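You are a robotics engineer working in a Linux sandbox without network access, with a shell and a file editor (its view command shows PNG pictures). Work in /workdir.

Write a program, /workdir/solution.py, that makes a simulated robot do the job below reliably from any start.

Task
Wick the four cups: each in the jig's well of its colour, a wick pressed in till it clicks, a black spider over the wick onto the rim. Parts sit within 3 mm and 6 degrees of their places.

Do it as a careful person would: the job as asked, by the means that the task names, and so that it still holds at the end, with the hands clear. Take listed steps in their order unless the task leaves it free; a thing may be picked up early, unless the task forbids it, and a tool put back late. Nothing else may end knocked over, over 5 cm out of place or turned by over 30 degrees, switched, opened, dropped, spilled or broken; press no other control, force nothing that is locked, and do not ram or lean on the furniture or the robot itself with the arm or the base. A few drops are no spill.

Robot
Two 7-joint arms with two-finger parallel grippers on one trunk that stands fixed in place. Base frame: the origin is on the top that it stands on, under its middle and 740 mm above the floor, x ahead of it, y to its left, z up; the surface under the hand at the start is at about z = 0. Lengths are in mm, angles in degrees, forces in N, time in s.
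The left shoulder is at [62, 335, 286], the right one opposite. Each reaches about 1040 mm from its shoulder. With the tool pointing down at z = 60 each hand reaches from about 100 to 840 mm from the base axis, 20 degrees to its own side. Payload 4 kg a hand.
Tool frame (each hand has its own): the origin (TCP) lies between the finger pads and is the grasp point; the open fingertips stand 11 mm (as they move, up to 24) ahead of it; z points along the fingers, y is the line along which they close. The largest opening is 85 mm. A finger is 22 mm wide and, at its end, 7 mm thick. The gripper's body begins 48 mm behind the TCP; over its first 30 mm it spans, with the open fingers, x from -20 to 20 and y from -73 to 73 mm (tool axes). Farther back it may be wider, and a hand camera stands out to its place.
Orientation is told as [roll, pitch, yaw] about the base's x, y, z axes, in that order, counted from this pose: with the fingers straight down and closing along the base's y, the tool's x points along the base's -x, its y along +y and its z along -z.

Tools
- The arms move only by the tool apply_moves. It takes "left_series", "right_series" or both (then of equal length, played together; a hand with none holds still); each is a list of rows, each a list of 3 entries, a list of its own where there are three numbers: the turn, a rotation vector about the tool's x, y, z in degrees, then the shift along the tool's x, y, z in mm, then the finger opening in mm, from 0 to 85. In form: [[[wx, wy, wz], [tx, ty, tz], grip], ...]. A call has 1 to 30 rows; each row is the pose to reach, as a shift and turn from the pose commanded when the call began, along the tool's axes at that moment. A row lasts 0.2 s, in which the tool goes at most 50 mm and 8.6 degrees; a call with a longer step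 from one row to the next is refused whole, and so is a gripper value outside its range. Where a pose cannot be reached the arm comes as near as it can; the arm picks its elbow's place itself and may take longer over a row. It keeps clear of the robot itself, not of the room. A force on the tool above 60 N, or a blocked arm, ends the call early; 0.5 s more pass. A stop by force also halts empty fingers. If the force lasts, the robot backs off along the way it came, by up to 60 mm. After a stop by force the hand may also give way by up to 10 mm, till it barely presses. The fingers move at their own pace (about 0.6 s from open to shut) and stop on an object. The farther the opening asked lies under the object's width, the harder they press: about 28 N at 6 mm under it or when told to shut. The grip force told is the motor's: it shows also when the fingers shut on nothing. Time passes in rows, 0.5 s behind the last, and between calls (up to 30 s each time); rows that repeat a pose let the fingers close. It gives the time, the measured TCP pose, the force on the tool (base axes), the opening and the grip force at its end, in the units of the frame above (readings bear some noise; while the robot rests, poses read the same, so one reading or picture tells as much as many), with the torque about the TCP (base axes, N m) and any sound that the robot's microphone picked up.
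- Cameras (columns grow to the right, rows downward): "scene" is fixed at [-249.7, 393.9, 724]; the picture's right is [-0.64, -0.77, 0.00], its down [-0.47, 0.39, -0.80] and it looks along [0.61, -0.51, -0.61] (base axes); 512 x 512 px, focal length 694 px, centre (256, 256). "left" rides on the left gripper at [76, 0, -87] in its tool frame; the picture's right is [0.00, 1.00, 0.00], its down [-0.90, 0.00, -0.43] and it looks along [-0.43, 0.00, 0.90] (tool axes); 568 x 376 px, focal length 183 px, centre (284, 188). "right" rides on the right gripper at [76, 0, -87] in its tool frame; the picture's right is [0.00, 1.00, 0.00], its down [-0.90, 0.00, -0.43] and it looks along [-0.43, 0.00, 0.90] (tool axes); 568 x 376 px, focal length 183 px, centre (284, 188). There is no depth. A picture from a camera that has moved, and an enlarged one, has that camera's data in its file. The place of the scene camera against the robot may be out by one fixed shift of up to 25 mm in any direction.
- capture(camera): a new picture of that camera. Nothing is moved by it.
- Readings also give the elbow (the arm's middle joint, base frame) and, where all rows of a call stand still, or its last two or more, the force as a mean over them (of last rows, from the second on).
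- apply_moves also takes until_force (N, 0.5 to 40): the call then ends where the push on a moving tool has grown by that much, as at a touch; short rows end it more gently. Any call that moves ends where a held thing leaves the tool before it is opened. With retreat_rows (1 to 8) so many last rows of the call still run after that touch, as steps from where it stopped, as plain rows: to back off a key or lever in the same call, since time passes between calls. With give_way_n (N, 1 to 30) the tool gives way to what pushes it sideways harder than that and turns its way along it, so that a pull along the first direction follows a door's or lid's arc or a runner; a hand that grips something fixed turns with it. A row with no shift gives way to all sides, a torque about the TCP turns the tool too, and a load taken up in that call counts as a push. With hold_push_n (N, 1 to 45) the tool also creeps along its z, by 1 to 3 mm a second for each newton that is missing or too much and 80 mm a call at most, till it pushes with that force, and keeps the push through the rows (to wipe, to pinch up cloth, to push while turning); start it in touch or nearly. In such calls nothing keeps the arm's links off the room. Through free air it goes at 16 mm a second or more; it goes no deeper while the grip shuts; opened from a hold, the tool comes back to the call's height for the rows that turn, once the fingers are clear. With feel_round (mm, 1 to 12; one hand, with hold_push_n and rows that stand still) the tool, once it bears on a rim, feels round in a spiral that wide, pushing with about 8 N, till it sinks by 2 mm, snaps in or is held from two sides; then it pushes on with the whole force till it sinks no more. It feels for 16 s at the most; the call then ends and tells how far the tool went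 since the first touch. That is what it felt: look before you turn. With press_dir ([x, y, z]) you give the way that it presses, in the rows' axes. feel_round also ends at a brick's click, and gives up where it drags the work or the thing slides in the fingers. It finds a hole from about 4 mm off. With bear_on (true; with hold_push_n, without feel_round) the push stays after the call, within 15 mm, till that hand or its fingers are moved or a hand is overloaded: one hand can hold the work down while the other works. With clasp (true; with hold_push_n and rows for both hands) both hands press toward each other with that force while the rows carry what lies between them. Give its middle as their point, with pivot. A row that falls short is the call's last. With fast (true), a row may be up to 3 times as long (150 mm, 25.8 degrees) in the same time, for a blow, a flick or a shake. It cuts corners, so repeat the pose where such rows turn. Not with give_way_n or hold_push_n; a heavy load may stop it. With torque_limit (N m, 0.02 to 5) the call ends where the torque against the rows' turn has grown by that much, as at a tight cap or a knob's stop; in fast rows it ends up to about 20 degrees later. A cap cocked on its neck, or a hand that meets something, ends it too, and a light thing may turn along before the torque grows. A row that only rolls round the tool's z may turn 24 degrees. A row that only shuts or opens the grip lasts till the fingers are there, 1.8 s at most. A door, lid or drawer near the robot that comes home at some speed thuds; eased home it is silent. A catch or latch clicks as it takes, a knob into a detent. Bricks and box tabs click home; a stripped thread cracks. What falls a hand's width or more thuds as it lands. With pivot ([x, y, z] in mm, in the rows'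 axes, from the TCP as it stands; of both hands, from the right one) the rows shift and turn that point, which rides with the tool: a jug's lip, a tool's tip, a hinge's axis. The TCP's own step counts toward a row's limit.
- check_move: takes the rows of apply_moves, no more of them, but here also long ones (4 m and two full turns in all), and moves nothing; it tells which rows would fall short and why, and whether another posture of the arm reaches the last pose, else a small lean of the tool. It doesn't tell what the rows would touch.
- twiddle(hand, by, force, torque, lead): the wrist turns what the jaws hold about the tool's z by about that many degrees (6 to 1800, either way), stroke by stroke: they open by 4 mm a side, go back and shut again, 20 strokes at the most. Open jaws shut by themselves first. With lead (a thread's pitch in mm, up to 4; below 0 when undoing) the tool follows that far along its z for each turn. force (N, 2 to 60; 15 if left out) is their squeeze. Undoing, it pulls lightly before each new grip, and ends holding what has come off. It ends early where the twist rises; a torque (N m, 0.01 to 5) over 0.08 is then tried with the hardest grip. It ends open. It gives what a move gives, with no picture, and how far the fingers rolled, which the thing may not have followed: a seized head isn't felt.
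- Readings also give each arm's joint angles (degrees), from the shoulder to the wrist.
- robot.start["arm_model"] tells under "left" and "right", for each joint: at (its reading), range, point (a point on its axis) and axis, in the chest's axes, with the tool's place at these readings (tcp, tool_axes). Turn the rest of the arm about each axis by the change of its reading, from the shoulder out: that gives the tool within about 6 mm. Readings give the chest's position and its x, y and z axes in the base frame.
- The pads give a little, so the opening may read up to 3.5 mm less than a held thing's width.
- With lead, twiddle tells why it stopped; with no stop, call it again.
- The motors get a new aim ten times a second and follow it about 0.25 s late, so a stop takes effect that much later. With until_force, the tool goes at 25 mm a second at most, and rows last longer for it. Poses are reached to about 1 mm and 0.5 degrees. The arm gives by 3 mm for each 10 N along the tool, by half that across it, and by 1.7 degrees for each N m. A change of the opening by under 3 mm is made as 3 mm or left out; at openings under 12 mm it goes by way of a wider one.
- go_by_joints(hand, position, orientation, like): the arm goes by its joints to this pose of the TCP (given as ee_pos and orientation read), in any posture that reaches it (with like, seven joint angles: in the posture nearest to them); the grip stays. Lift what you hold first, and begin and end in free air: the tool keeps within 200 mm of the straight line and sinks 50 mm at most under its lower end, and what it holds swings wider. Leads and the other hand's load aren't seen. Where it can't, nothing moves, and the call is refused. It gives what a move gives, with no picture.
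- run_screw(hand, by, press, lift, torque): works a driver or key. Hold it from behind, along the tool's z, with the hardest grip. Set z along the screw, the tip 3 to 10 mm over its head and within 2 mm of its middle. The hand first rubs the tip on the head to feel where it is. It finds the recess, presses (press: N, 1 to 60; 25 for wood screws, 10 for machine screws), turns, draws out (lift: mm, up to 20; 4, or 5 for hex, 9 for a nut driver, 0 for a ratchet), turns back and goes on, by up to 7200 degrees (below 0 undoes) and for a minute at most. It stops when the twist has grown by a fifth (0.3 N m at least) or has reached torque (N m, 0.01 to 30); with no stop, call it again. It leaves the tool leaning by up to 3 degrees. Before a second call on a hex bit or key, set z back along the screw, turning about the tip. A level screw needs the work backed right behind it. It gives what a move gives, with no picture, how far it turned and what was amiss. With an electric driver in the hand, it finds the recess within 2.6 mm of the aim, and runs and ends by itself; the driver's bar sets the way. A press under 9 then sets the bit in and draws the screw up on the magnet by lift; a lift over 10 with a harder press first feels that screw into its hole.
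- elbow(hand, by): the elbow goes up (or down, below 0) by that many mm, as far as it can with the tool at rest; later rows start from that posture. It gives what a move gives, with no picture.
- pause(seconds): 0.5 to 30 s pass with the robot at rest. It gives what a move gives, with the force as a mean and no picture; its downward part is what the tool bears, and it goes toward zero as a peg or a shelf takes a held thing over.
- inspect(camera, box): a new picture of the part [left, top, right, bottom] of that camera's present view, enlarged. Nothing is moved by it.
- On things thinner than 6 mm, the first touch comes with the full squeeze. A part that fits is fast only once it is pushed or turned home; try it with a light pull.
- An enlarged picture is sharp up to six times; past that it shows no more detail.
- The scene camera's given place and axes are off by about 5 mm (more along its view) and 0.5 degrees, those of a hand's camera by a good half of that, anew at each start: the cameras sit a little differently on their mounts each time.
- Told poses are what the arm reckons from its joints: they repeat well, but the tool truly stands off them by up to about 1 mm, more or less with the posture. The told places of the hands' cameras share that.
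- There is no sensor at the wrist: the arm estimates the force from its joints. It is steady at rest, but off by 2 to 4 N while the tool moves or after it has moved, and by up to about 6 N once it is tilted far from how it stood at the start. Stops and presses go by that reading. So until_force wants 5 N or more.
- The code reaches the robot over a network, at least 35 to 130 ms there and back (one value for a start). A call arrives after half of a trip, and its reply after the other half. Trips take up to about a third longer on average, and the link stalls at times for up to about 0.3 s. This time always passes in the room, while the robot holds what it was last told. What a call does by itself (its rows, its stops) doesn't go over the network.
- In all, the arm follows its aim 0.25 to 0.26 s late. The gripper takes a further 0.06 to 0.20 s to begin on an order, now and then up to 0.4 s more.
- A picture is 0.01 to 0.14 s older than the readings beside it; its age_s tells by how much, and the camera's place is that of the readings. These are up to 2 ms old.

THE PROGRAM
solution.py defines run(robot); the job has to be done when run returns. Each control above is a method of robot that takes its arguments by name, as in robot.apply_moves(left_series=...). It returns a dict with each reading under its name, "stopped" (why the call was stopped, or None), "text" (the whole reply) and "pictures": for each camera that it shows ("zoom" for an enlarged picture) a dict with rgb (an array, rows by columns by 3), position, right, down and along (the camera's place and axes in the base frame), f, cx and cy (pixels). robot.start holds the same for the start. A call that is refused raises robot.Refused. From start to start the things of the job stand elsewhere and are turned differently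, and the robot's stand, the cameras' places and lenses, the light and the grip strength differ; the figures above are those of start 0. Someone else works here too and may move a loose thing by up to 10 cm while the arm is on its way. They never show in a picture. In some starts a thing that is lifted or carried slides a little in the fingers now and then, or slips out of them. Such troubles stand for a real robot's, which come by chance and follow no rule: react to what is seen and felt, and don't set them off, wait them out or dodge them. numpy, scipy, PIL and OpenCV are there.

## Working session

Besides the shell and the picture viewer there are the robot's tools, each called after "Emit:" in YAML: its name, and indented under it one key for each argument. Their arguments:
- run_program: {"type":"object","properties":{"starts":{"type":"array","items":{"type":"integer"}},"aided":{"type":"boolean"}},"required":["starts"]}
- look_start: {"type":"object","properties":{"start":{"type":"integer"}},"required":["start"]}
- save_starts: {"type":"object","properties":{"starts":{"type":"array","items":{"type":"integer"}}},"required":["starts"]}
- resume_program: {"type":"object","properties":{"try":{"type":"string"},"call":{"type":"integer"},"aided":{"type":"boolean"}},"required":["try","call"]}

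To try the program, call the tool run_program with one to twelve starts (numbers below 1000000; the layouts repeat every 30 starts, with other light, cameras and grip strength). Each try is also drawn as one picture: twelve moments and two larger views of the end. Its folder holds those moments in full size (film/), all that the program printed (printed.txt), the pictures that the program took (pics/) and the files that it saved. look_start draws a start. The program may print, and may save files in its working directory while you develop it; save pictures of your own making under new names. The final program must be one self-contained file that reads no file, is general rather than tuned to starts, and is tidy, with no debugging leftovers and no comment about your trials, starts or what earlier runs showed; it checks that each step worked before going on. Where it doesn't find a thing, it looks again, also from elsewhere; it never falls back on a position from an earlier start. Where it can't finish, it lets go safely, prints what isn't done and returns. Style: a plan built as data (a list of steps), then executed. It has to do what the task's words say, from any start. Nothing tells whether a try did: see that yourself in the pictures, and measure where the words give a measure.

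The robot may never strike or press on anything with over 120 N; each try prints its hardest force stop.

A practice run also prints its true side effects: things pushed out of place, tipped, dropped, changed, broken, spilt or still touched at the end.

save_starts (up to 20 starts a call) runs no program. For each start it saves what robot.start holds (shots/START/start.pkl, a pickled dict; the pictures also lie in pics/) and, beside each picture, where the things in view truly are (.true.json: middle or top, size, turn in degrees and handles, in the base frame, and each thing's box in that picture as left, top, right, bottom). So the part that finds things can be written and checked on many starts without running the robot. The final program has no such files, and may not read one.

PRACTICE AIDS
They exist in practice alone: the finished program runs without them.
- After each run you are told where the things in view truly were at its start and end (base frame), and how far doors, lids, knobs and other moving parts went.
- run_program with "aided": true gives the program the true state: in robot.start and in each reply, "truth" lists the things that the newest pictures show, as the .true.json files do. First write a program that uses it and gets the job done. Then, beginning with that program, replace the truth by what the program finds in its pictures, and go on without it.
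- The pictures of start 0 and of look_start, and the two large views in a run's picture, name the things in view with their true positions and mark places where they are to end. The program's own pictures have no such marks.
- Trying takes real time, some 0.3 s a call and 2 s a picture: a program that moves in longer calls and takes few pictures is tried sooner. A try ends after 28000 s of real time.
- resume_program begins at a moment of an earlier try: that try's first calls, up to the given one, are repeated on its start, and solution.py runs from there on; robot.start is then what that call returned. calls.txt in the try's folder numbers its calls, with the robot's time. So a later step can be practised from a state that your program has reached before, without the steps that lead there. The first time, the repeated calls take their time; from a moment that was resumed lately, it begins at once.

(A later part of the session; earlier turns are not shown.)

```bash
cd /workdir; cat dev/src/30_vision.py
```

```text
# ---------------------------------------------------------------- shapes

def ring(radius, z, x=0.0, y=0.0):
    """A closed level circle."""
    return radius * along(np.linspace(0.0, 360.0, 41)) + [x, y, z]


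def rectangle(half, z, x=0.0, y=0.0):
    corners = np.array([[1, 1, 0], [-1, 1, 0], [-1, -1, 0], [1, -1, 0], [1, 1, 0]])
    return corners * [half[0], half[1], 0.0] + [x, y, z]


def lathe(*profile):
    """The corners of a convex round body with the given (radius, z) profile."""
    return np.vstack([ring(radius, z)[:-1] for radius, z in profile])


def box(x, y, z):
    return np.array([[a, b, c] for a in x for b in y for c in z], float)


def dots(curve, spacing):
    """Evenly spaced points of a curve, and its direction at each."""
    length = np.append(0.0, np.cumsum(np.linalg.norm(np.diff(curve, axis=0), axis=1)))
    count = max(2, int(length[-1] / spacing))
    at = (np.arange(count) + 0.5) * length[-1] / count
    piece = np.searchsorted(length, at) - 1
    direction = (curve[piece + 1] - curve[piece]) / np.diff(length)[piece, None]
    return curve[piece] + direction * (at - length[piece])[:, None], direction


def any_edge(step):
    return np.linalg.norm(step, axis=-1)


def dark_inside(step):
    return step[..., 0]


def bright_inside(step):
    return -step[..., 0]


def colour_edge(step):
    return np.linalg.norm(step * [0.7, 1.8, 1.8], axis=-1)


@dataclass
class Shape:
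    """Convex solids whose joint silhouette shows, and closed curves that show from above.

    contrast tells how much a step of colour, from inside to outside, looks like its edge.
    """
    solids: list
    marks: list
    contrast: callable
    spacing: float

    def placed(self, pose):
        return [pose.points(solid) for solid in self.solids]


def gripper_solids(opening):
    """Convex solids in the tool frame that cover what the hand's camera sees of the gripper."""
    tip, inner = fingertip(opening), opening / 2
    knuckle = box((-16, 16), (inner - 1, inner + 25), (tip - 43, tip - 60))
    finger = [box((-12, 12), (inner - 0.5, inner + 9), (tip + 1, tip - 43)),
              np.vstack([box((-9, 9), (inner + 5, inner + 15), (tip - 8,)),
                         box((-15, 15), (inner + 5, inner + 28), (tip - 45,))]),
              np.vstack([knuckle, box((-21, 21), (5, 50), (-85, -100))]),
              np.vstack([knuckle, box((-15, 15), (50, 75), (-65, -100))])]
    return finger + [solid * [1, -1, 1] for solid in finger] + [box((-38, 38), (-45, 45), (-66, -130))]


# ---------------------------------------------------------------- pictures

TO_SHADE_AND_HUE = np.array([[1 / 3, 1 / 3, 1 / 3], [0.71, -0.71, 0.0], [0.41, 0.41, -0.82]], np.float32)


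class View:
    """A picture with its camera and the solids that block its sight.

    Colours are logarithms (shade and two hue axes), so that shadow and colour cast only add to them.
    """

    def __init__(self, picture, mount, blinds=()):
        axes = np.column_stack([picture[name] for name in ("right", "down", "along")])
        self.told = Pose(np.array(picture["position"], float), axes)
        self.eye = self.told @ mount
        self.f, self.middle = float(picture["f"]), np.array([picture["cx"], picture["cy"]], float)
        rgb = np.asarray(picture["rgb"], np.float32)
        self.size = np.array(rgb.shape[1::-1])
        rgb = rgb * (190.0 / max(float(np.percentile(rgb, 80)), 4.0))
        grain = float(np.median(np.abs(rgb - cv2.GaussianBlur(rgb, (0, 0), 1.5))))
        self.blur = float(np.clip(0.5 + 0.13 * grain, 0.7, 2.2))
        self.colour = np.log(cv2.GaussianBlur(rgb, (0, 0), self.blur) + 25.0) @ TO_SHADE_AND_HUE.T
        self.faint = 0.04 + 0.006 * grain
        self.open = np.ones(rgb.shape[:2], np.uint8)
        for solid in blinds:
            if self.depth(solid).max() > 10.0:
                hull = cv2.convexHull(np.clip(self.project(solid), -2e4, 2e4).astype(np.int32))
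                cv2.fillConvexPoly(self.open, hull, 0)

    def depth(self, points):
        return (points - self.eye.p) @ self.eye.R[:, 2]

    def project(self, points):
        local = (points - self.eye.p) @ self.eye.R
        return self.middle + self.f * local[..., :2] / np.maximum(local[..., 2:], 5.0)

    def scale(self, points):
        """Pixels to the millimetre."""
        return self.f / np.maximum(self.depth(points), 5.0)

    def read(self, pixels, image=None):
        grid = np.clip(pixels - 0.5, -9.0, 9e3).astype(np.float32).reshape(len(pixels), -1, 2)
        values = cv2.remap(self.colour if image is None else image, grid, None, cv2.INTER_LINEAR,
                           borderMode=cv2.BORDER_REPLICATE)
        return values.reshape(pixels.shape[:-1] + values.shape[2:])

    def shows(self, pixels):
        inside = np.all((pixels > 3.0) & (pixels < self.size - 3.0), axis=-1)
        column, row = np.moveaxis(np.clip(pixels, 0, self.size - 1).astype(int), -1, 0)
        return inside & (self.open[row, column] > 0)

    def colour_at(self, points):
        """The middle colour at those of the points that show, or None."""
        pixels = self.project(points)
        seen = self.shows(pixels)
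        return np.median(self.read(pixels[seen]), axis=0) if seen.sum() >= 3 else None

    def outline(self, shape, pose):
        """The shape's edge points that show (in its own frame), their normals in the picture,
        and the share of its outline that they make up."""
        hulls = [solid[cv2.convexHull(self.project(pose.points(solid)).astype(np.float32),
                                      returnPoints=False)[:, 0]] for solid in shape.solids]
        above = pose.inverse().points(self.eye.p)[2]
        curves = ([np.vstack([hull, hull[:1]]) for hull in hulls]
                  + [mark for mark in shape.marks if above > mark[0, 2]])
        polygons = [self.project(pose.points(curve)) for curve in curves]
        found, whole = [], 0
        for index, (curve, polygon) in enumerate(zip(curves, polygons)):
            points, direction = dots(curve, shape.spacing)
            pixels = self.project(pose.points(points))
            tangent = self.project(pose.points(points + 0.1 * direction)) - pixels
            sense = np.sign(cv2.contourArea(polygon.astype(np.float32), oriented=True))
            normals = sense * tangent[:, ::-1] * [1, -1] / (np.linalg.norm(tangent, axis=1)[:, None] + 1e-9)
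            free = np.ones(len(points), bool)
            for other in range(len(hulls)):
                if index < len(hulls) and other != index:
                    free &= ~enclosed(pixels + 2.0 * normals, polygons[other])
            whole += free.sum()
            free &= self.shows(pixels) & self.shows(pixels + 3.0 * normals)
            found.append(np.hstack([points, normals])[free])
        found = np.vstack(found)
        return found[:, :3], found[:, 3:], len(found) / max(whole, 1)

    def edges(self, points, normals, reach, contrast, keep=5):
        """The likeliest edges across each outline point: their offsets in pixels, and weights."""
        half = int(np.ceil(reach * np.median(self.scale(points)))) + 3
        offsets = np.arange(-half, half + 1.0)
        probes = self.project(points)[:, None] + offsets[:, None] * normals[:, None]
        profile = self.read(probes)
        strength = contrast(profile[:, 2:] - profile[:, :-2]) * (0.6 + 0.6 * self.blur)
        before, here, after = strength[:, :-2], strength[:, 1:-1], strength[:, 2:]
        peak = (here > before) & (here >= after) & (here > 0) & self.shows(probes[:, 2:-2])
        place = offsets[2:-2] + 0.5 * (before - after) / np.minimum(before - 2 * here + after, -1e-6)
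        weight = peak * here ** 2 / (here ** 2 + self.faint ** 2)
        best = np.argsort(-weight, axis=1)[:, :keep]
        return np.take_along_axis(place * peak, best, 1), np.take_along_axis(weight, best, 1)


class Camera:
    """The camera on a hand."""

    def __init__(self, arm):
        self.arm = arm
        self.mount = Pose(np.zeros(3))
        self.whole = View(self.picture(), self.mount)
        self.place = arm.pose.inverse() @ self.whole.told

    def picture(self, box=None):
        robot, side = self.arm.robot, self.arm.side
        if box is None:
            return robot.capture(camera=side)["pictures"][side]
        return robot.inspect(camera=side, box=box)["pictures"]["zoom"]

    def look(self, points=None, blinds=()):
        """A view, enlarged on the points if there are any; a dim one is the mean of several pictures."""
        self.arm.rest()
        box = None
        if points is not None:
            self.whole.eye = self.arm.pose @ self.place @ self.mount
            pixels = self.whole.project(points)
            low = np.clip(pixels.min(0) - 8.0, 0.0, self.whole.size - 60.0)
            high = np.clip(pixels.max(0) + 8.0, low + 40.0, self.whole.size)
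            box = [int(value) for value in (*low, *high)]
        pictures = [self.picture(box)]
        if np.percentile(pictures[0]["rgb"], 80) < 60:
            pictures += [self.picture(box) for _ in range(3)]
        mean = dict(pictures[0], rgb=np.mean([picture["rgb"] for picture in pictures], axis=0))
        gripper = [self.arm.pose.points(solid) for solid in gripper_solids(self.arm.width)]
        return View(mean, self.mount, gripper + list(blinds))


def enclosed(points, polygon):
    """Which points lie in a closed convex polygon."""
    side, to = np.diff(polygon, axis=0), points[:, None] - polygon[:-1]
    cross = side[:, 0] * to[..., 1] - side[:, 1] * to[..., 0]
    return np.all(cross >= 0, axis=1) | np.all(cross <= 0, axis=1)


# ---------------------------------------------------------------- fitting a shape to pictures

@dataclass
class Sighting:
    """A fitted pose, the share of its visible outline that lies on edges, the share that is
    visible, and for each view the matched points, normals, pixels and weights."""
    pose: Pose
    support: float = 0.0
    seen: float = 0.0
    matches: list = field(default_factory=list)


def freedom(x=0.0, y=0.0, z=0.0, roll=0.0, pitch=0.0, yaw=0.0):
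    """How far a pose may be off, along and about the axes of a frame."""
    return np.array([x, y, z, roll, pitch, yaw], float)


def nudged(pose, frame, change):
    """The pose shifted along, and turned about, the axes of a frame."""
    return frame @ Pose(change[:3], turn(change[3:])) @ frame.inverse() @ pose


def consensus(slopes, offsets, weights, blur, drift, spread, rng):
    """The change, in units of the prior's spread, that lays most outline points on an edge."""
    def agreement(changes, width):
        miss = offsets - (changes @ slopes.T)[..., None]
        return miss, weights * np.exp(-0.5 * (miss / (width * blur[:, None])) ** 2)

    def merit(changes, width):
        return (agreement(changes, width)[1].max(-1).mean(-1)
                - 0.004 * np.sum((changes + drift) ** 2, axis=1))
    changes = rng.uniform(-1.0, 1.0, (600 if spread > 0.5 else 60, len(drift))) * 1.6 * spread
    changes[0] = 0.0
    width = max(1.0, 0.25 * spread * np.median(np.linalg.norm(slopes, axis=1) / blur))
    changes = changes[np.argsort(-merit(changes, width))[:12]]
    for width in np.geomspace(width, 1.0, 8):
        miss, fit = agreement(changes, width)
        fit = fit / (fit.sum(-1, keepdims=True) + 0.15) / (width * blur[:, None]) ** 2 / 4.0
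        normal = np.einsum("sn,ni,nj->sij", fit.sum(-1), slopes, slopes) + np.eye(len(drift))
        pull = (fit * miss).sum(-1) @ slopes - changes - drift
        changes = changes + np.linalg.solve(normal, pull[..., None])[..., 0]
    best = changes[np.argmax(merit(changes, 1.0))]
    return best, agreement(best[None], 1.0)[1][0]


def fit(shape, guess, views, leeway, frame=None):
    """Lay a shape's outline on the edges in the views, starting from a guess with that leeway."""
    frame = frame or Pose(guess.p)
    axes = np.diag(leeway)[leeway > 0]
    drift, rng = np.zeros(len(axes)), np.random.default_rng(0)
    sighting = Sighting(guess)
    for spread in (1.0, 0.3, 0.1):
        pose, rows, shares = sighting.pose, [], []
        for view in views:
            points, normals, share = view.outline(shape, pose)
            shares.append(share)
            if len(points) < 12:
                continue
            pixels, scale = view.project(pose.points(points)), view.scale(pose.points(points))
            moved = [nudged(guess, frame, drift @ axes + 0.05 * axis).points(points) for axis in axes]
            slopes = 20.0 * np.sum((view.project(np.array(moved)) - pixels) * normals, axis=-1).T
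            reach = 1.0 + 1.8 * spread * np.percentile(np.linalg.norm(slopes, axis=1) / scale, 80)
            offsets, weights = view.edges(pose.points(points), normals, reach, shape.contrast)
            blur = np.hypot(0.55 + 0.2 * view.blur, 0.25 * scale)
            rows.append((slopes, offsets, weights, blur, (view, points, normals, pixels)))
        if not rows:
            return Sighting(guess)
        change, agreed = consensus(*(np.concatenate([row[k] for row in rows]) for k in range(4)),
                                   drift, spread, rng)
        drift = drift + change
        sighting = Sighting(nudged(guess, frame, drift @ axes), float(agreed.max(1).mean()), max(shares))
    for (_, offsets, _, _, (view, points, normals, pixels)), part in zip(
            rows, np.split(agreed, np.cumsum([len(row[0]) for row in rows]))):
        chosen = np.take_along_axis(offsets, part.argmax(1)[:, None], 1)
        sighting.matches.append((view, points, normals, pixels + chosen * normals, part.max(1)))
    return sighting


def likely_places(view, curves, level, centre, radius, pixel, yaws, count):
    """Where level curves lie best on a view's edges, for a thing standing at that level."""
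    steps = np.arange(-radius, radius + pixel, pixel)
    x, y = np.meshgrid(centre[0] + steps, centre[1] + steps)
    ground = np.stack([x, y, np.full_like(x, level + np.vstack(curves)[:, 2].mean())], -1)
    pixels = view.project(ground)
    shown = view.shows(pixels) & (view.depth(ground) > 30.0)
    if not shown.any():
        return []
    shrink = pixel * float(np.median(view.scale(ground[shown])))
    top = view.read(pixels, cv2.GaussianBlur(view.colour, (0, 0), max(0.3, 0.5 * shrink)))
    gx, gy = (cv2.Sobel(top, -1, a, 1 - a) / 4.0 for a in (1, 0))
    power = (np.sum(gx ** 2 + gy ** 2, -1) + view.faint ** 2) / (cv2.erode(shown.astype(np.uint8), None) + 1e-9)
    fields = [(np.sum(gx ** 2 - gy ** 2, -1) / power).astype(np.float32),
              (np.sum(2 * gx * gy, -1) / power).astype(np.float32)]
    points, direction = (np.vstack(part) for part in zip(*(dots(curve, pixel) for curve in curves)))
    half = int(np.linalg.norm(points[:, :2], axis=1).max() / pixel) + 2
    best, best_yaw = np.zeros(x.shape, np.float32), np.zeros(x.shape)
    for yaw in yaws:
        column, row = np.rint(points @ spin(yaw).T / pixel + half).astype(int).T[:2]
        across = 2 * (np.arctan2(direction[:, 1], direction[:, 0]) + np.radians(yaw + 90.0))
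        score = np.zeros_like(best)
        for edge_field, wave in zip(fields, (np.cos(across), np.sin(across))):
            kernel = np.zeros((2 * half + 1,) * 2, np.float32)
            np.add.at(kernel, (row, column), wave / len(points))
            score += cv2.filter2D(edge_field, -1, kernel, borderType=cv2.BORDER_CONSTANT)
        best_yaw[score > best] = yaw
        best = np.maximum(best, score)
    rows, columns = np.nonzero((best == ndimage.maximum_filter(best, 7)) & (best > 0.12))
    order = np.argsort(-best[rows, columns])[:count]
    return [upright(x[r, c], y[r, c], level, best_yaw[r, c]) for r, c in zip(rows[order], columns[order])]


def relief(view, radius, sign):
    """How much brighter (sign 1) or darker (sign -1) each pixel is than what lies within a radius of it."""
    return cv2.morphologyEx(sign * view.colour[..., 0], cv2.MORPH_TOPHAT, disc(radius))


def pale_line(view, scale):
    return relief(view, 4.5 * scale, 1.0) / 0.15


def dark_bar(view, scale):
    return relief(view, 13.0 * scale, -1.0) / 0.55


def painted_rim(view, scale):
    change = cv2.morphologyEx(view.colour[..., 1:], cv2.MORPH_GRADIENT, np.ones((3, 3), np.uint8))
    return np.maximum(pale_line(view, scale), np.linalg.norm(change, axis=-1) / 0.12)


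@dataclass
class Skeleton:
    """Points of a thing that stand out in a filtered picture (core), points beside it that do not (halo),
    and points that it can rest on (feet)."""
    likeness: callable
    core: np.ndarray
    halo: np.ndarray
    feet: np.ndarray


def likely_poses(skeleton, views, centre, radius, room):
    """Poses around a place, the likeliest first, in which a thing rests on something and matches all views."""
    rng, middle, images = np.random.default_rng(0), skeleton.core.mean(0), []
    for view in views:
        image = np.where(view.open > 0, np.minimum(skeleton.likeness(view, view.scale(centre)), 1.0), 0.3)
        image[[0, -1]] = image[:, [0, -1]] = 0.3
        images.append(cv2.GaussianBlur(image.astype(np.float32), (0, 0), 0.8))

    def likeness(points):
        pixels = [np.clip(view.project(points), 0, view.size - 1).astype(int) for view in views]
        return np.mean([image[at[..., 1], at[..., 0]] for image, at in zip(images, pixels)], axis=0)

    def merit(R, p):
        core, halo, feet = ((points - middle) @ R.transpose(0, 2, 1) + p[:, None]
                            for points in (skeleton.core, skeleton.halo, skeleton.feet))
        sunk = np.max(room.ground(feet, -2) - feet[..., 2], axis=1)
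        afloat = np.min(feet[..., 2] - room.ground(feet, 4), axis=1)
        return (likeness(core).mean(1) - 0.6 * likeness(halo).sum(1) / max(1, len(skeleton.halo))
                - 0.03 * np.maximum(np.maximum(sunk, afloat) - 3.0, 0.0) - (R[:, 2, 2] < -0.7))
    spots = rng.uniform([*centre[:2] - radius, 0.0], [*centre[:2] + radius, 115.0], (1000000, 3))
    spots = spots[np.argsort(-likeness(spots))[:int(55 * radius)]].repeat(20, axis=0)
    R = Rotation.from_quat(rng.normal(size=(len(spots), 4))).as_matrix()
    p = spots - np.einsum("nij,nj->ni", R, rng.choice(skeleton.core, len(R)) - middle)
    merits = np.concatenate([merit(*batch) for batch in zip(np.array_split(R, 10), np.array_split(p, 10))])
    for keep, spread in ((2000, 2.0), (800, 1.5), (300, 1.0), (100, 0.5)):
        order = np.argsort(-merits)
        _, firsts = np.unique(np.rint(np.c_[p / 10.0, 1.5 * R[:, :, 2]][order]), axis=0, return_index=True)
        best = order[np.sort(firsts)[:keep]]
        R, p, merits = R[best], p[best], merits[best]
        for _ in range(24000 // keep):
            step = spread * rng.normal(size=(2, len(R), 3)) * rng.random((2, len(R), 1))
            new_R, new_p = turn(5.0 * step[0]) @ R, p + 2.5 * step[1]
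            new_merits = merit(new_R, new_p)
            better = new_merits > merits
            R[better], p[better], merits[better] = new_R[better], new_p[better], new_merits[better]
    return [Pose(p[k] - R[k] @ middle, R[k]) for k in np.argsort(-merits)]


def true_mount(sightings):
    """How a camera sits on its mount, and where the jig stands, from several sightings of the jig."""
    matches = [edges for sighting in sightings for edges in sighting.matches]
    rough = sightings[-1].pose

    def unpack(q):
        return (Pose(3.0 * q[:3], turn(0.4 * q[3:6])),
                upright(*(rough.p[:2] + 10.0 * q[6:8]), 0.0, rough.yaw + 2.0 * q[8]))

    def misses(q):
        mount, jig = unpack(q)
        parts = [q]
        for view, points, normals, pixels, weights in matches:
            view.eye = view.told @ mount
            miss = np.sum((view.project(jig.points(points)) - pixels) * normals, axis=1)
            parts.append(weights * miss / view.scale(jig.points(points)))
        return np.concatenate(parts)
    solution = optimize.least_squares(misses, np.zeros(9), loss="soft_l1")
    return *unpack(solution.x), float(np.sqrt(np.mean(solution.fun[9:] ** 2)))
```

```bash
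cd /workdir; cat dev/src/35_things.py dev/src/40_poses.py
```

```text
# ---------------------------------------------------------------- the things

def threefold(solid):
    return [solid @ spin(angle).T for angle in (0.0, 120.0, 240.0)]


def strip(half_width, start, end, z):
    """The two long sides of a bar that lies along x."""
    return [np.array([[start, y, z], [end, y, z]]) for y in (-half_width, half_width)]


def leaflet_slice(low, high):
    return np.vstack([box((LEAFLET_LEAN * z,), (-LEAFLET_HALF, LEAFLET_HALF), (z,)) for z in (low, high)])


ROBOT_SOLIDS = [lathe((radius, 0.0), (radius, top)) + [x, y, 0.0] for x, y, radius, top in
                ((0, 0, 50, 900), (45, 0, 35, 95), (60, 330, 50, 330), (60, -330, 50, 330))]
JIG_SOLID = box((-JIG_HALF[0], JIG_HALF[0]), (-JIG_HALF[1], JIG_HALF[1]), (0.0, JIG_TOP))
JIG = Shape([], [rectangle(JIG_HALF, JIG_TOP)]
            + [rectangle(LABEL_HALF, JIG_TOP, x, LABEL_Y) for x in WELL_X]
            + [ring(28.0, JIG_TOP, x, WELL_Y) for x in WELL_X], any_edge, 5.0)
LEAFLET = Shape([leaflet_slice(0.0, LEAFLET_TOP)], [], bright_inside, 6.0)

# A colour's tint on a label against the jig's wood, and its hue on a cup's rim against the cup's inside.
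LABEL_TINT = {"pink": (0.06, -0.26), "teal": (-0.54, -0.51), "orange": (0.08, 0.21), "purple": (0.01, -0.56)}
RIM_HUE = {"pink": 0.0, "teal": -148.0, "orange": 59.0, "purple": -67.0}


@dataclass(eq=False)
class Kind:
    """A kind of part: how it looks, how it is held and where it belongs."""
    name: str
    shape: Shape
    skeleton: Skeleton
    top_view: list          # its edges as they show from above when it stands
    pixel: float            # the size of the details in them
    support: float          # the least share of its outline that has to lie on edges
    period: float           # the turn after which it looks the same; 0 if it is round
    radius: float
    height: float
    width: float            # of what the fingers close on
    shaft: tuple            # the heights between which it has that width
    openings: tuple         # of the fingers on their way to it, the best first
    squeeze: float
    finger_heights: tuple   # of the fingertips over its foot, the best first
    finger_depth: float     # how far the fingertips reach past the pinch
    hover: float            # its foot's height before it goes in
    seat: float
    slide: float = 0.0      # the room that it needs under it in case it slides down in the fingers


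CUP = Kind(
    "cup", Shape([lathe((24.4, 0.0), (25.9, 1.5), (25.9, 59.0), (25.2, CUP_HEIGHT))],
                 [ring(24.0, CUP_HEIGHT), ring(25.9, 59.0)], colour_edge, 2.0),
    Skeleton(painted_rim, core=np.vstack([lathe((25.0, CUP_HEIGHT))[::2], lathe((25.5, 0.0))[::4]]),
             halo=np.zeros((0, 3)), feet=lathe(*((25.9, z) for z in (0.0, 20.0, 40.0, CUP_HEIGHT)))[::4]),
    [ring(23.5, CUP_HEIGHT)], pixel=1.5, support=0.47, period=0.0, radius=CUP_RADIUS, height=CUP_HEIGHT,
    width=52.0, shaft=(4.0, 56.0), openings=(66.0, 59.0), squeeze=46.0, finger_heights=(34.0, 18.0, 42.0),
    finger_depth=10.0, hover=JIG_TOP + 12.0, seat=WELL_FLOOR)

WICK_DISC = Shape([lathe((WICK_RADIUS, 0.0), (WICK_RADIUS, 1.0), (2.5, 4.0))], [], any_edge, 1.0)
WICK_ROD = np.linspace(5.0 * UP, 90.0 * UP, 16)
WICK = Kind(
    "wick", Shape(WICK_DISC.solids + [lathe((1.6, 4.0), (1.6, 91.5))], [], any_edge, 1.0),
    Skeleton(pale_line, core=WICK_ROD, halo=np.zeros((0, 3)),
             feet=np.vstack([WICK_ROD, lathe((WICK_RADIUS, 0.0))[::5]])),
    [ring(WICK_RADIUS, 1.0)], pixel=1.0, support=0.55, period=0.0, radius=WICK_RADIUS, height=WICK_HEIGHT,
    width=3.0, shaft=(10.0, 88.0), openings=(24.0, 13.0), squeeze=0.0, finger_heights=(64.0, 26.0, 45.0, 10.0, 74.0),
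    finger_depth=14.0, hover=RIM + 12.0, seat=WICK_SEAT, slide=20.0)

SPIDER_SHAPE = Shape([lathe((7.7, 7.0), (7.7, 23.7), (2.3, SPIDER_HEIGHT))]
                     + threefold(box((0.0, SPIDER_RADIUS), (-3.3, 3.3), (7.3, 9.8)))
                     + threefold(np.vstack([box((26.3, SPIDER_RADIUS), (-3.3, 3.3), (7.3,)),
                                            box((28.3, SPIDER_RADIUS), (-3.3, 3.3), (0.0,))])),
                     [], dark_inside, 1.0)
SPIDER_LEG = np.vstack([box((12, 18, 24, 28.5), (0,), (8.5,)), box((4,), (0,), (12, 21)), [29, 0, 2]])
SPIDER = Kind(
    "spider", SPIDER_SHAPE,
    Skeleton(dark_bar, core=np.vstack(threefold(SPIDER_LEG)),
             halo=np.vstack(threefold(np.vstack([box((18, 27), (-8, 8), (8.5,)), [14, 0, 19], [36, 0, 8]]))),
             feet=np.vstack(threefold(SPIDER_LEG * [1.0, 1.0, 1.15] - 2.0 * UP) + [lathe((7.7, 23.7))[::7]])),
    [leg for side in strip(3.6, 8.0, SPIDER_RADIUS, 9.0) for leg in threefold(side)],
    pixel=1.2, support=0.52, period=120.0, radius=SPIDER_RADIUS, height=SPIDER_HEIGHT,
    width=15.4, shaft=(10.0, 24.0), openings=(30.0, 23.0), squeeze=8.0, finger_heights=(12.0,), finger_depth=4.0,
    hover=WICK_SEAT + WICK_HEIGHT + 12.0, seat=SPIDER_SEAT)

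KINDS = (CUP, WICK, SPIDER)


@dataclass(eq=False)
class Part:
    kind: Kind
    pose: Pose
    colour: str = None
    support: float = 0.0

    @property
    def solids(self):
        return self.kind.shape.placed(self.pose)

    @property
    def corners(self):
        return np.vstack(self.solids)

    def surroundings(self, margin):
        """Points that span the part and a margin round it."""
        return np.vstack([self.corners[::5] + shift for shift in margin * along(np.arange(0.0, 360.0, 90.0))])

    @property
    def middle(self):
        return self.pose.points(UP * self.kind.height / 2)

    @property
    def level(self):
        """The height of what it rests on."""
        return float(self.corners[:, 2].min())

    @property
    def lies(self):
        return self.pose.lean > 50.0

    @property
    def stands_free(self):
        """Whether it stands upright on the table or on a board."""
        return self.pose.lean < 4.0 and self.level < BOARD_TOP + 3.0

    @property
    def shaft(self):
        """Points a millimetre apart on the stretch of its axis by which it can be held."""
        return self.pose.points(np.arange(*self.kind.shaft)[:, None] * UP)

    def overlaps(self, other):
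        gaps = np.linalg.norm(self.shaft[::3, None] - other.shaft[::3], axis=-1)
        return self.kind is other.kind and gaps.min() < 5.0 + 0.6 * self.kind.width


def solids_of(parts):
    return [solid for part in parts for solid in part.solids]


# ---------------------------------------------------------------- recognising

def hue_step(view, pose, points, others):
    """How the hue at some points of a thing differs from that at others; zero if they do not show."""
    colours = [view.colour_at(pose.points(spots)) for spots in (points, others)]
    return np.zeros(2) if any(colour is None for colour in colours) else (colours[0] - colours[1])[1:]


def cup_colour(views, pose):
    """The colour of a cup; None if it has none, or if its mouth and its bottom show the wrong way round."""
    middle, around = lathe((12.0, 20.0), (12.0, 40.0)), lathe((48.0, -15.0), (48.0, 75.0))
    mouth, bottom = lathe((20.0, CUP_HEIGHT), (14.0, CUP_HEIGHT)), lathe((12.0, 0.0), (6.0, 0.0))
    steps = []
    for view in views:
        eye = pose.inverse().points(view.eye.p)
        facing = (eye[2] - CUP_HEIGHT / 2) / np.linalg.norm(eye)
        paint = hue_step(view, pose, middle, around)
        if pose.lean < 50.0 or facing > 0.8:
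            steps.append(hue_step(view, pose, ring(25.0, 59.7), mouth))
            continue
        bare = np.linalg.norm(hue_step(view, pose, middle, mouth if facing > 0 else bottom))
        if 0.4 < abs(facing) < 0.8 and (bare > 0.5 * np.linalg.norm(paint)) != (facing > 0):
            return None
        steps.append(paint)
    step = max(steps, key=np.linalg.norm)
    if np.linalg.norm(step) < 0.04:
        return None
    return min(RIM_HUE, key=lambda name: abs(wrap(RIM_HUE[name] - bearing(step))))


def match(kind, views, guess, leeway, frame=None, strictness=1.0, in_view=0.25):
    """The part of that kind whose outline the views show near a guessed pose, or None."""
    sighting = fit(kind.shape, guess, views, leeway, frame)
    if 0.6 * kind.support < sighting.support < kind.support + 0.05:
        sighting = max(sighting, fit(kind.shape, sighting.pose, views, leeway, frame), key=lambda one: one.support)
    if sighting.support < strictness * kind.support or sighting.seen < in_view:
        return None
    part = Part(kind, sighting.pose, support=sighting.support)
    if kind is WICK:
        disc_support = fit(WICK_DISC, part.pose, views, freedom(0.3, 0.3)).support
        part.support = 0.7 * part.support + 0.3 * disc_support
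        return part if disc_support > 0.45 * strictness ** 2 else None
    return part


def recognise(kind, views, guess, leeway, frame=None, strictness=1.0):
    """As match; a cup has to show its colour as well."""
    part = match(kind, views, guess, leeway, frame, strictness)
    if part and kind is CUP:
        part.colour = cup_colour(views, part.pose)
        return part if part.colour else None
    return part


def distinct(parts):
    """The best supported of those sightings that overlap, the best first."""
    kept = []
    for part in sorted(filter(None, parts), key=lambda part: -part.support):
        if not any(part.overlaps(other) for other in kept):
            kept.append(part)
    return kept


def standing_parts(kind, view, centre, radius):
    """Rough sightings, in one view, of parts that stand on the table or a board around a place."""
    yaws, found = np.arange(0.0, kind.period or 1.0, 6.0), []
    for place in likely_places(view, kind.top_view, BOARD_TOP / 2, centre, radius, kind.pixel, yaws, 10):
        sighting = fit(kind.shape, place, [view], freedom(2, 2, 1, yaw=5.0 if kind.period else 0.0))
        if sighting.support > 0.7 * kind.support and sighting.seen > 0.25:
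            found.append(Part(kind, sighting.pose, support=sighting.support))
    return distinct(found)


def fallen_parts(kind, views, centre, radius, room, known, strictness):
    """Sightings, in views from several sides, of parts other than the known ones that rest in any way near a place."""
    def is_new(part):
        return part is not None and not any(part.overlaps(other) for other in known)
    guesses, found = [], []
    for guess in filter(is_new, (Part(kind, pose) for pose in likely_poses(kind.skeleton, views, centre, radius, room))):
        if len(guesses) < 14 and all(np.linalg.norm(guess.middle - other.middle) > 12.0 or angle_between(
                guess.pose.R[:, 2], other.pose.R[:, 2]) > 25.0 for other in guesses):
            guesses.append(guess)
    for guess in guesses:
        flipped = guess.pose @ Pose(UP * kind.height, turn([180.0, 0.0, 0.0]))
        for pose in (guess.pose, flipped) if guess.lies and not kind.period else (guess.pose,):
            leeway = freedom(3, 3, 6, 6, 6, 8.0 if kind.period else 0.0)
            found.append(recognise(kind, views, pose, leeway, Pose(guess.middle, pose.R), strictness))
    return distinct(filter(is_new, found))


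def read_labels(views, jig):
    """The labels' colours along the jig, and how badly their tints match those colours."""
    tints = []
    for x in WELL_X:
        label = jig.points(block((x - 16, x + 16), (-43, -33), (JIG_TOP, JIG_TOP), 5.0))
        wood = jig.points(np.vstack([block((at - 2, at + 2), (-46, -30), (JIG_TOP, JIG_TOP), 4.0)
                                     for at in (x - 31, x + 31)]))
        pairs = [(view.colour_at(label), view.colour_at(wood)) for view in views]
        steps = [(a - b)[1:] for a, b in pairs if a is not None and b is not None]
        tints.append(np.median(steps, axis=0) if steps else None)

    def mismatch(colours):
        return min(np.mean([0.25 if tint is None else np.linalg.norm(tint / vividness - LABEL_TINT[colour])
                            for tint, colour in zip(tints, colours)]) for vividness in np.geomspace(0.6, 2.4, 13))
    colours = min(permutations(LABEL_TINT), key=mismatch)
    return colours, mismatch(colours)


def find_jig(view, centre):
    places = likely_places(view, JIG.marks, 0.0, centre, 330.0, 3.0, np.arange(0.0, 360.0, 3.0), 5)
    sightings = [fit(JIG, place, [view], freedom(4, 4, 4, 0.5, 0.5, 2)) for place in places]
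    rated = [(sighting.support * np.sqrt(sighting.seen) - read_labels([view], sighting.pose)[1], sighting)
             for sighting in sightings if sighting.support > 0.5]
    rating, sighting = max(rated, key=lambda pair: pair[0], default=(0.0, None))
    return sighting if rating > 0.3 else None


def find_leaflet(view, centre):
    foot = [np.array([[0.0, -LEAFLET_HALF, 0.0], [0.0, LEAFLET_HALF, 0.0]])]
    places = likely_places(view, foot, 0.0, centre, 280.0, 3.0, np.arange(-30.0, 31.0, 2.0), 12)
    sightings = [fit(LEAFLET, place, [view], freedom(5, 40, yaw=2), place) for place in places]
    best = max(sightings, key=lambda sighting: sighting.support * np.sqrt(sighting.seen), default=None)
    return best.pose if best and best.support > 0.5 and best.seen > 0.25 else None


def find_boards(view, centre, radius):
    """The solids of the boards around a place."""
    found = []
    for half in BOARD_HALVES:
        top, solid = [rectangle(half, BOARD_TOP)], box((-half[0], half[0]), (-half[1], half[1]), (0.0, BOARD_TOP))
        for place in likely_places(view, top, 0.0, centre, radius, 3.0, np.arange(0.0, 180.0, 3.0), 3):
            sighting = fit(Shape([solid], [], colour_edge, 4.0), place, [view], freedom(3, 3, yaw=2))
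            if sighting.support > 0.5 and sighting.seen > 0.6:
                found.append((sighting.support, sighting.pose.points(solid)))
    boards = []
    for _, solid in sorted(found, key=lambda pair: -pair[0]):
        if all(apart(solid.mean(0), other.mean(0)) > 150.0 for other in boards):
            boards.append(solid)
    return boards


# ---------------------------------------------------------------- choosing poses

@dataclass
class Move:
    """An arm's way to take a part and to bring it into a target pose; held is its pose in the tool frame."""
    arm: Arm
    opening: float
    held: Pose
    cost: float = 0.0
    target: Pose = None


def way_up(pose):
    """The steepest way off a part that stays between the fingers, for each millimetre of height."""
    direction = UP - pose.R[:, 1] * pose.R[2, 1]
    return direction / direction[2]


def slant_cost(slant):
    return 0.15 * slant + 0.006 * slant ** 2


def crowding(pose, opening, room):
    """The cost of how near a hand comes to the things round it; infinite if it would touch one."""
    points = hand_points(opening)
    placed = pose.points(points)
    body, level = placed[points[:, 2] < -30.0], placed[:, 2].min() + 0.5
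    if np.min(body[:, 2] - room.ground(body)) < 8.0:
        return np.inf
    return next((penalty for margin, penalty in ((14, 0.0), (8, 5.0), (4, 14.0), (2, 35.0))
                 if room.rise(placed, margin, level) <= 0.0), np.inf)


def awkwardness(side, pose, opening, room):
    """The cost of bringing a hand down to a pose; infinite if it cannot be done."""
    cost = strain(side, pose, room)
    if cost == np.inf:
        return cost
    return (cost + crowding(pose, opening, room) + 0.3 * strain(side, pose.shifted(UP * 70.0))
            + slant_cost(angle_between(pose.R[:, 2], -UP)) + 40.0 * abs(pose.R[2, 1]))


def hold(part, finger_height, R, opening, room):
    """The tool's pose on a part, with its axes R told in the part's frame and the fingertips off the ground."""
    kind, tip = part.kind, fingertip(part.kind.width)
    pinch = finger_height - kind.finger_depth * R[2, 2] + 11.0 * abs(R[2, 0])
    pose = part.pose @ Pose(UP * pinch - R[:, 2] * (tip - kind.finger_depth), R)
    across = np.outer((-1, 1), (kind.width / 2, opening / 2, opening / 2 + 7.0)).ravel()
    ends = pose.points(box((-11.0, 0.0, 11.0), across, (tip,)))
    return pose.shifted(way_up(pose) * max(0.0, np.max(room.ground(ends, 2) - ends[:, 2])))


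def ways_to_take(arm, part, room):
    """The ways in which an arm can grip a part, the cheapest first."""
    kind, shaft, corners, ways = part.kind, part.shaft, part.corners, []
    tip, lean, uphill = fingertip(kind.width), part.pose.lean, bearing(part.pose.R[2])
    tilts = range(-16, 37, 4) if lean < 20.0 else np.outer((1, -1), lean + np.arange(-64, 33, 8)).ravel()
    for tilt, heading in product(tilts, uphill + np.arange(0, 360, 15)):
        R = attitude(heading, tilt)
        _, roll, down = (part.pose.R @ R)[2]
        if abs(roll) > 0.65 or down > -0.4:
            continue
        for (rank, finger_height), (narrow, opening) in product(enumerate(kind.finger_heights),
                                                                enumerate(kind.openings)):
            pose = hold(part, finger_height, R, opening, room)
            x, _, z = pose.inverse().points(shaft).T
            bite = np.max(np.minimum(11.0 - np.abs(x), tip - z))
            x, y, z = pose.inverse().points(corners).T
            crushed = (np.abs(x) < 14.0) & (np.abs(y) > kind.width / 2 + 1.5) & (z < tip + 1.0)
            if bite < 3.0 or crushed.any() or z.min() < -44.0:
                continue
            cost = (awkwardness(arm.side, pose, opening, room) + 6.0 * rank + 12.0 * narrow
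                    + 8.0 * max(0.0, 7.0 - bite) + 0.3 * max(0, -16 - tilt))
            if cost < np.inf:
                ways.append(Move(arm, opening, pose.inverse() @ part.pose, cost))
    return sorted(ways, key=lambda way: way.cost)


def plan_move(part, ways, targets, room, best=None):
    """The least awkward of the ways to hold a part, completed with one of the targets, if it beats the best so far.

    The targets come with their costs; they differ only in place and in their turn about the vertical.
    """
    least = best.cost if best else np.inf
    for way in ways if targets else ():
        tool = way.held.inverse()
        at_least = way.cost + slant_cost(angle_between((targets[0][1] @ tool).R[:, 2], -UP))
        for extra, target in (pair for pair in targets if at_least + pair[0] < least):
            cost = way.cost + extra + awkwardness(way.arm.side, target @ tool, way.opening, room)
            if cost < least and way.arm.manages(part.pose @ tool, target @ tool):
                least, best = cost, replace(way, cost=cost, target=target)
    return best


def cost_of_raising(part, room):
    """How awkward it would be for either arm to take a lying part at a slant that lets it be stood up."""
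    away, grasp = bearing(part.pose.R[:, 2]), part.middle + 20.0 * UP
    poses = (Pose(grasp, attitude(away, 40.0)), Pose(grasp, attitude(away + 180.0, -40.0)))
    return min(awkwardness(side, pose, part.kind.openings[0], room) for side in SHOULDER for pose in poses)


def lookout(arm, room, point, distance, swing=0.0, side=None):
    """A pose from which a hand's camera looks down on a point, with the hand turned aside by about
    the swing; given a side (a bearing), the camera looks from that side at a slant."""
    gaze, points = np.array([-0.17, 0.0, 0.985]), hand_points(arm.opening)
    least, best = np.inf, None
    for farther, tilt, aside in product((0.0, 50.0, 100.0), range(-40, 33, 8), range(-80, 81, 16)):
        R = attitude(arm.outward(point) + aside, tilt)
        sight = R @ gaze if side is None else -0.46 * along(side) - 0.89 * UP
        squint = angle_between(sight, R @ gaze)
        pose = Pose(point - (distance + farther) * sight - R @ arm.camera.place.p, R)
        cost = (strain(arm.side, pose, room) + 0.3 * abs(tilt) + 0.2 * abs(aside - swing) + 0.1 * farther
                + 0.03 * squint ** 2)
        if cost < least and squint < 32.0 and pose.p[2] > FREE_AIR and room.rise(pose.points(points), 20) <= 0.0:
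            least, best = cost, pose
    return best
```

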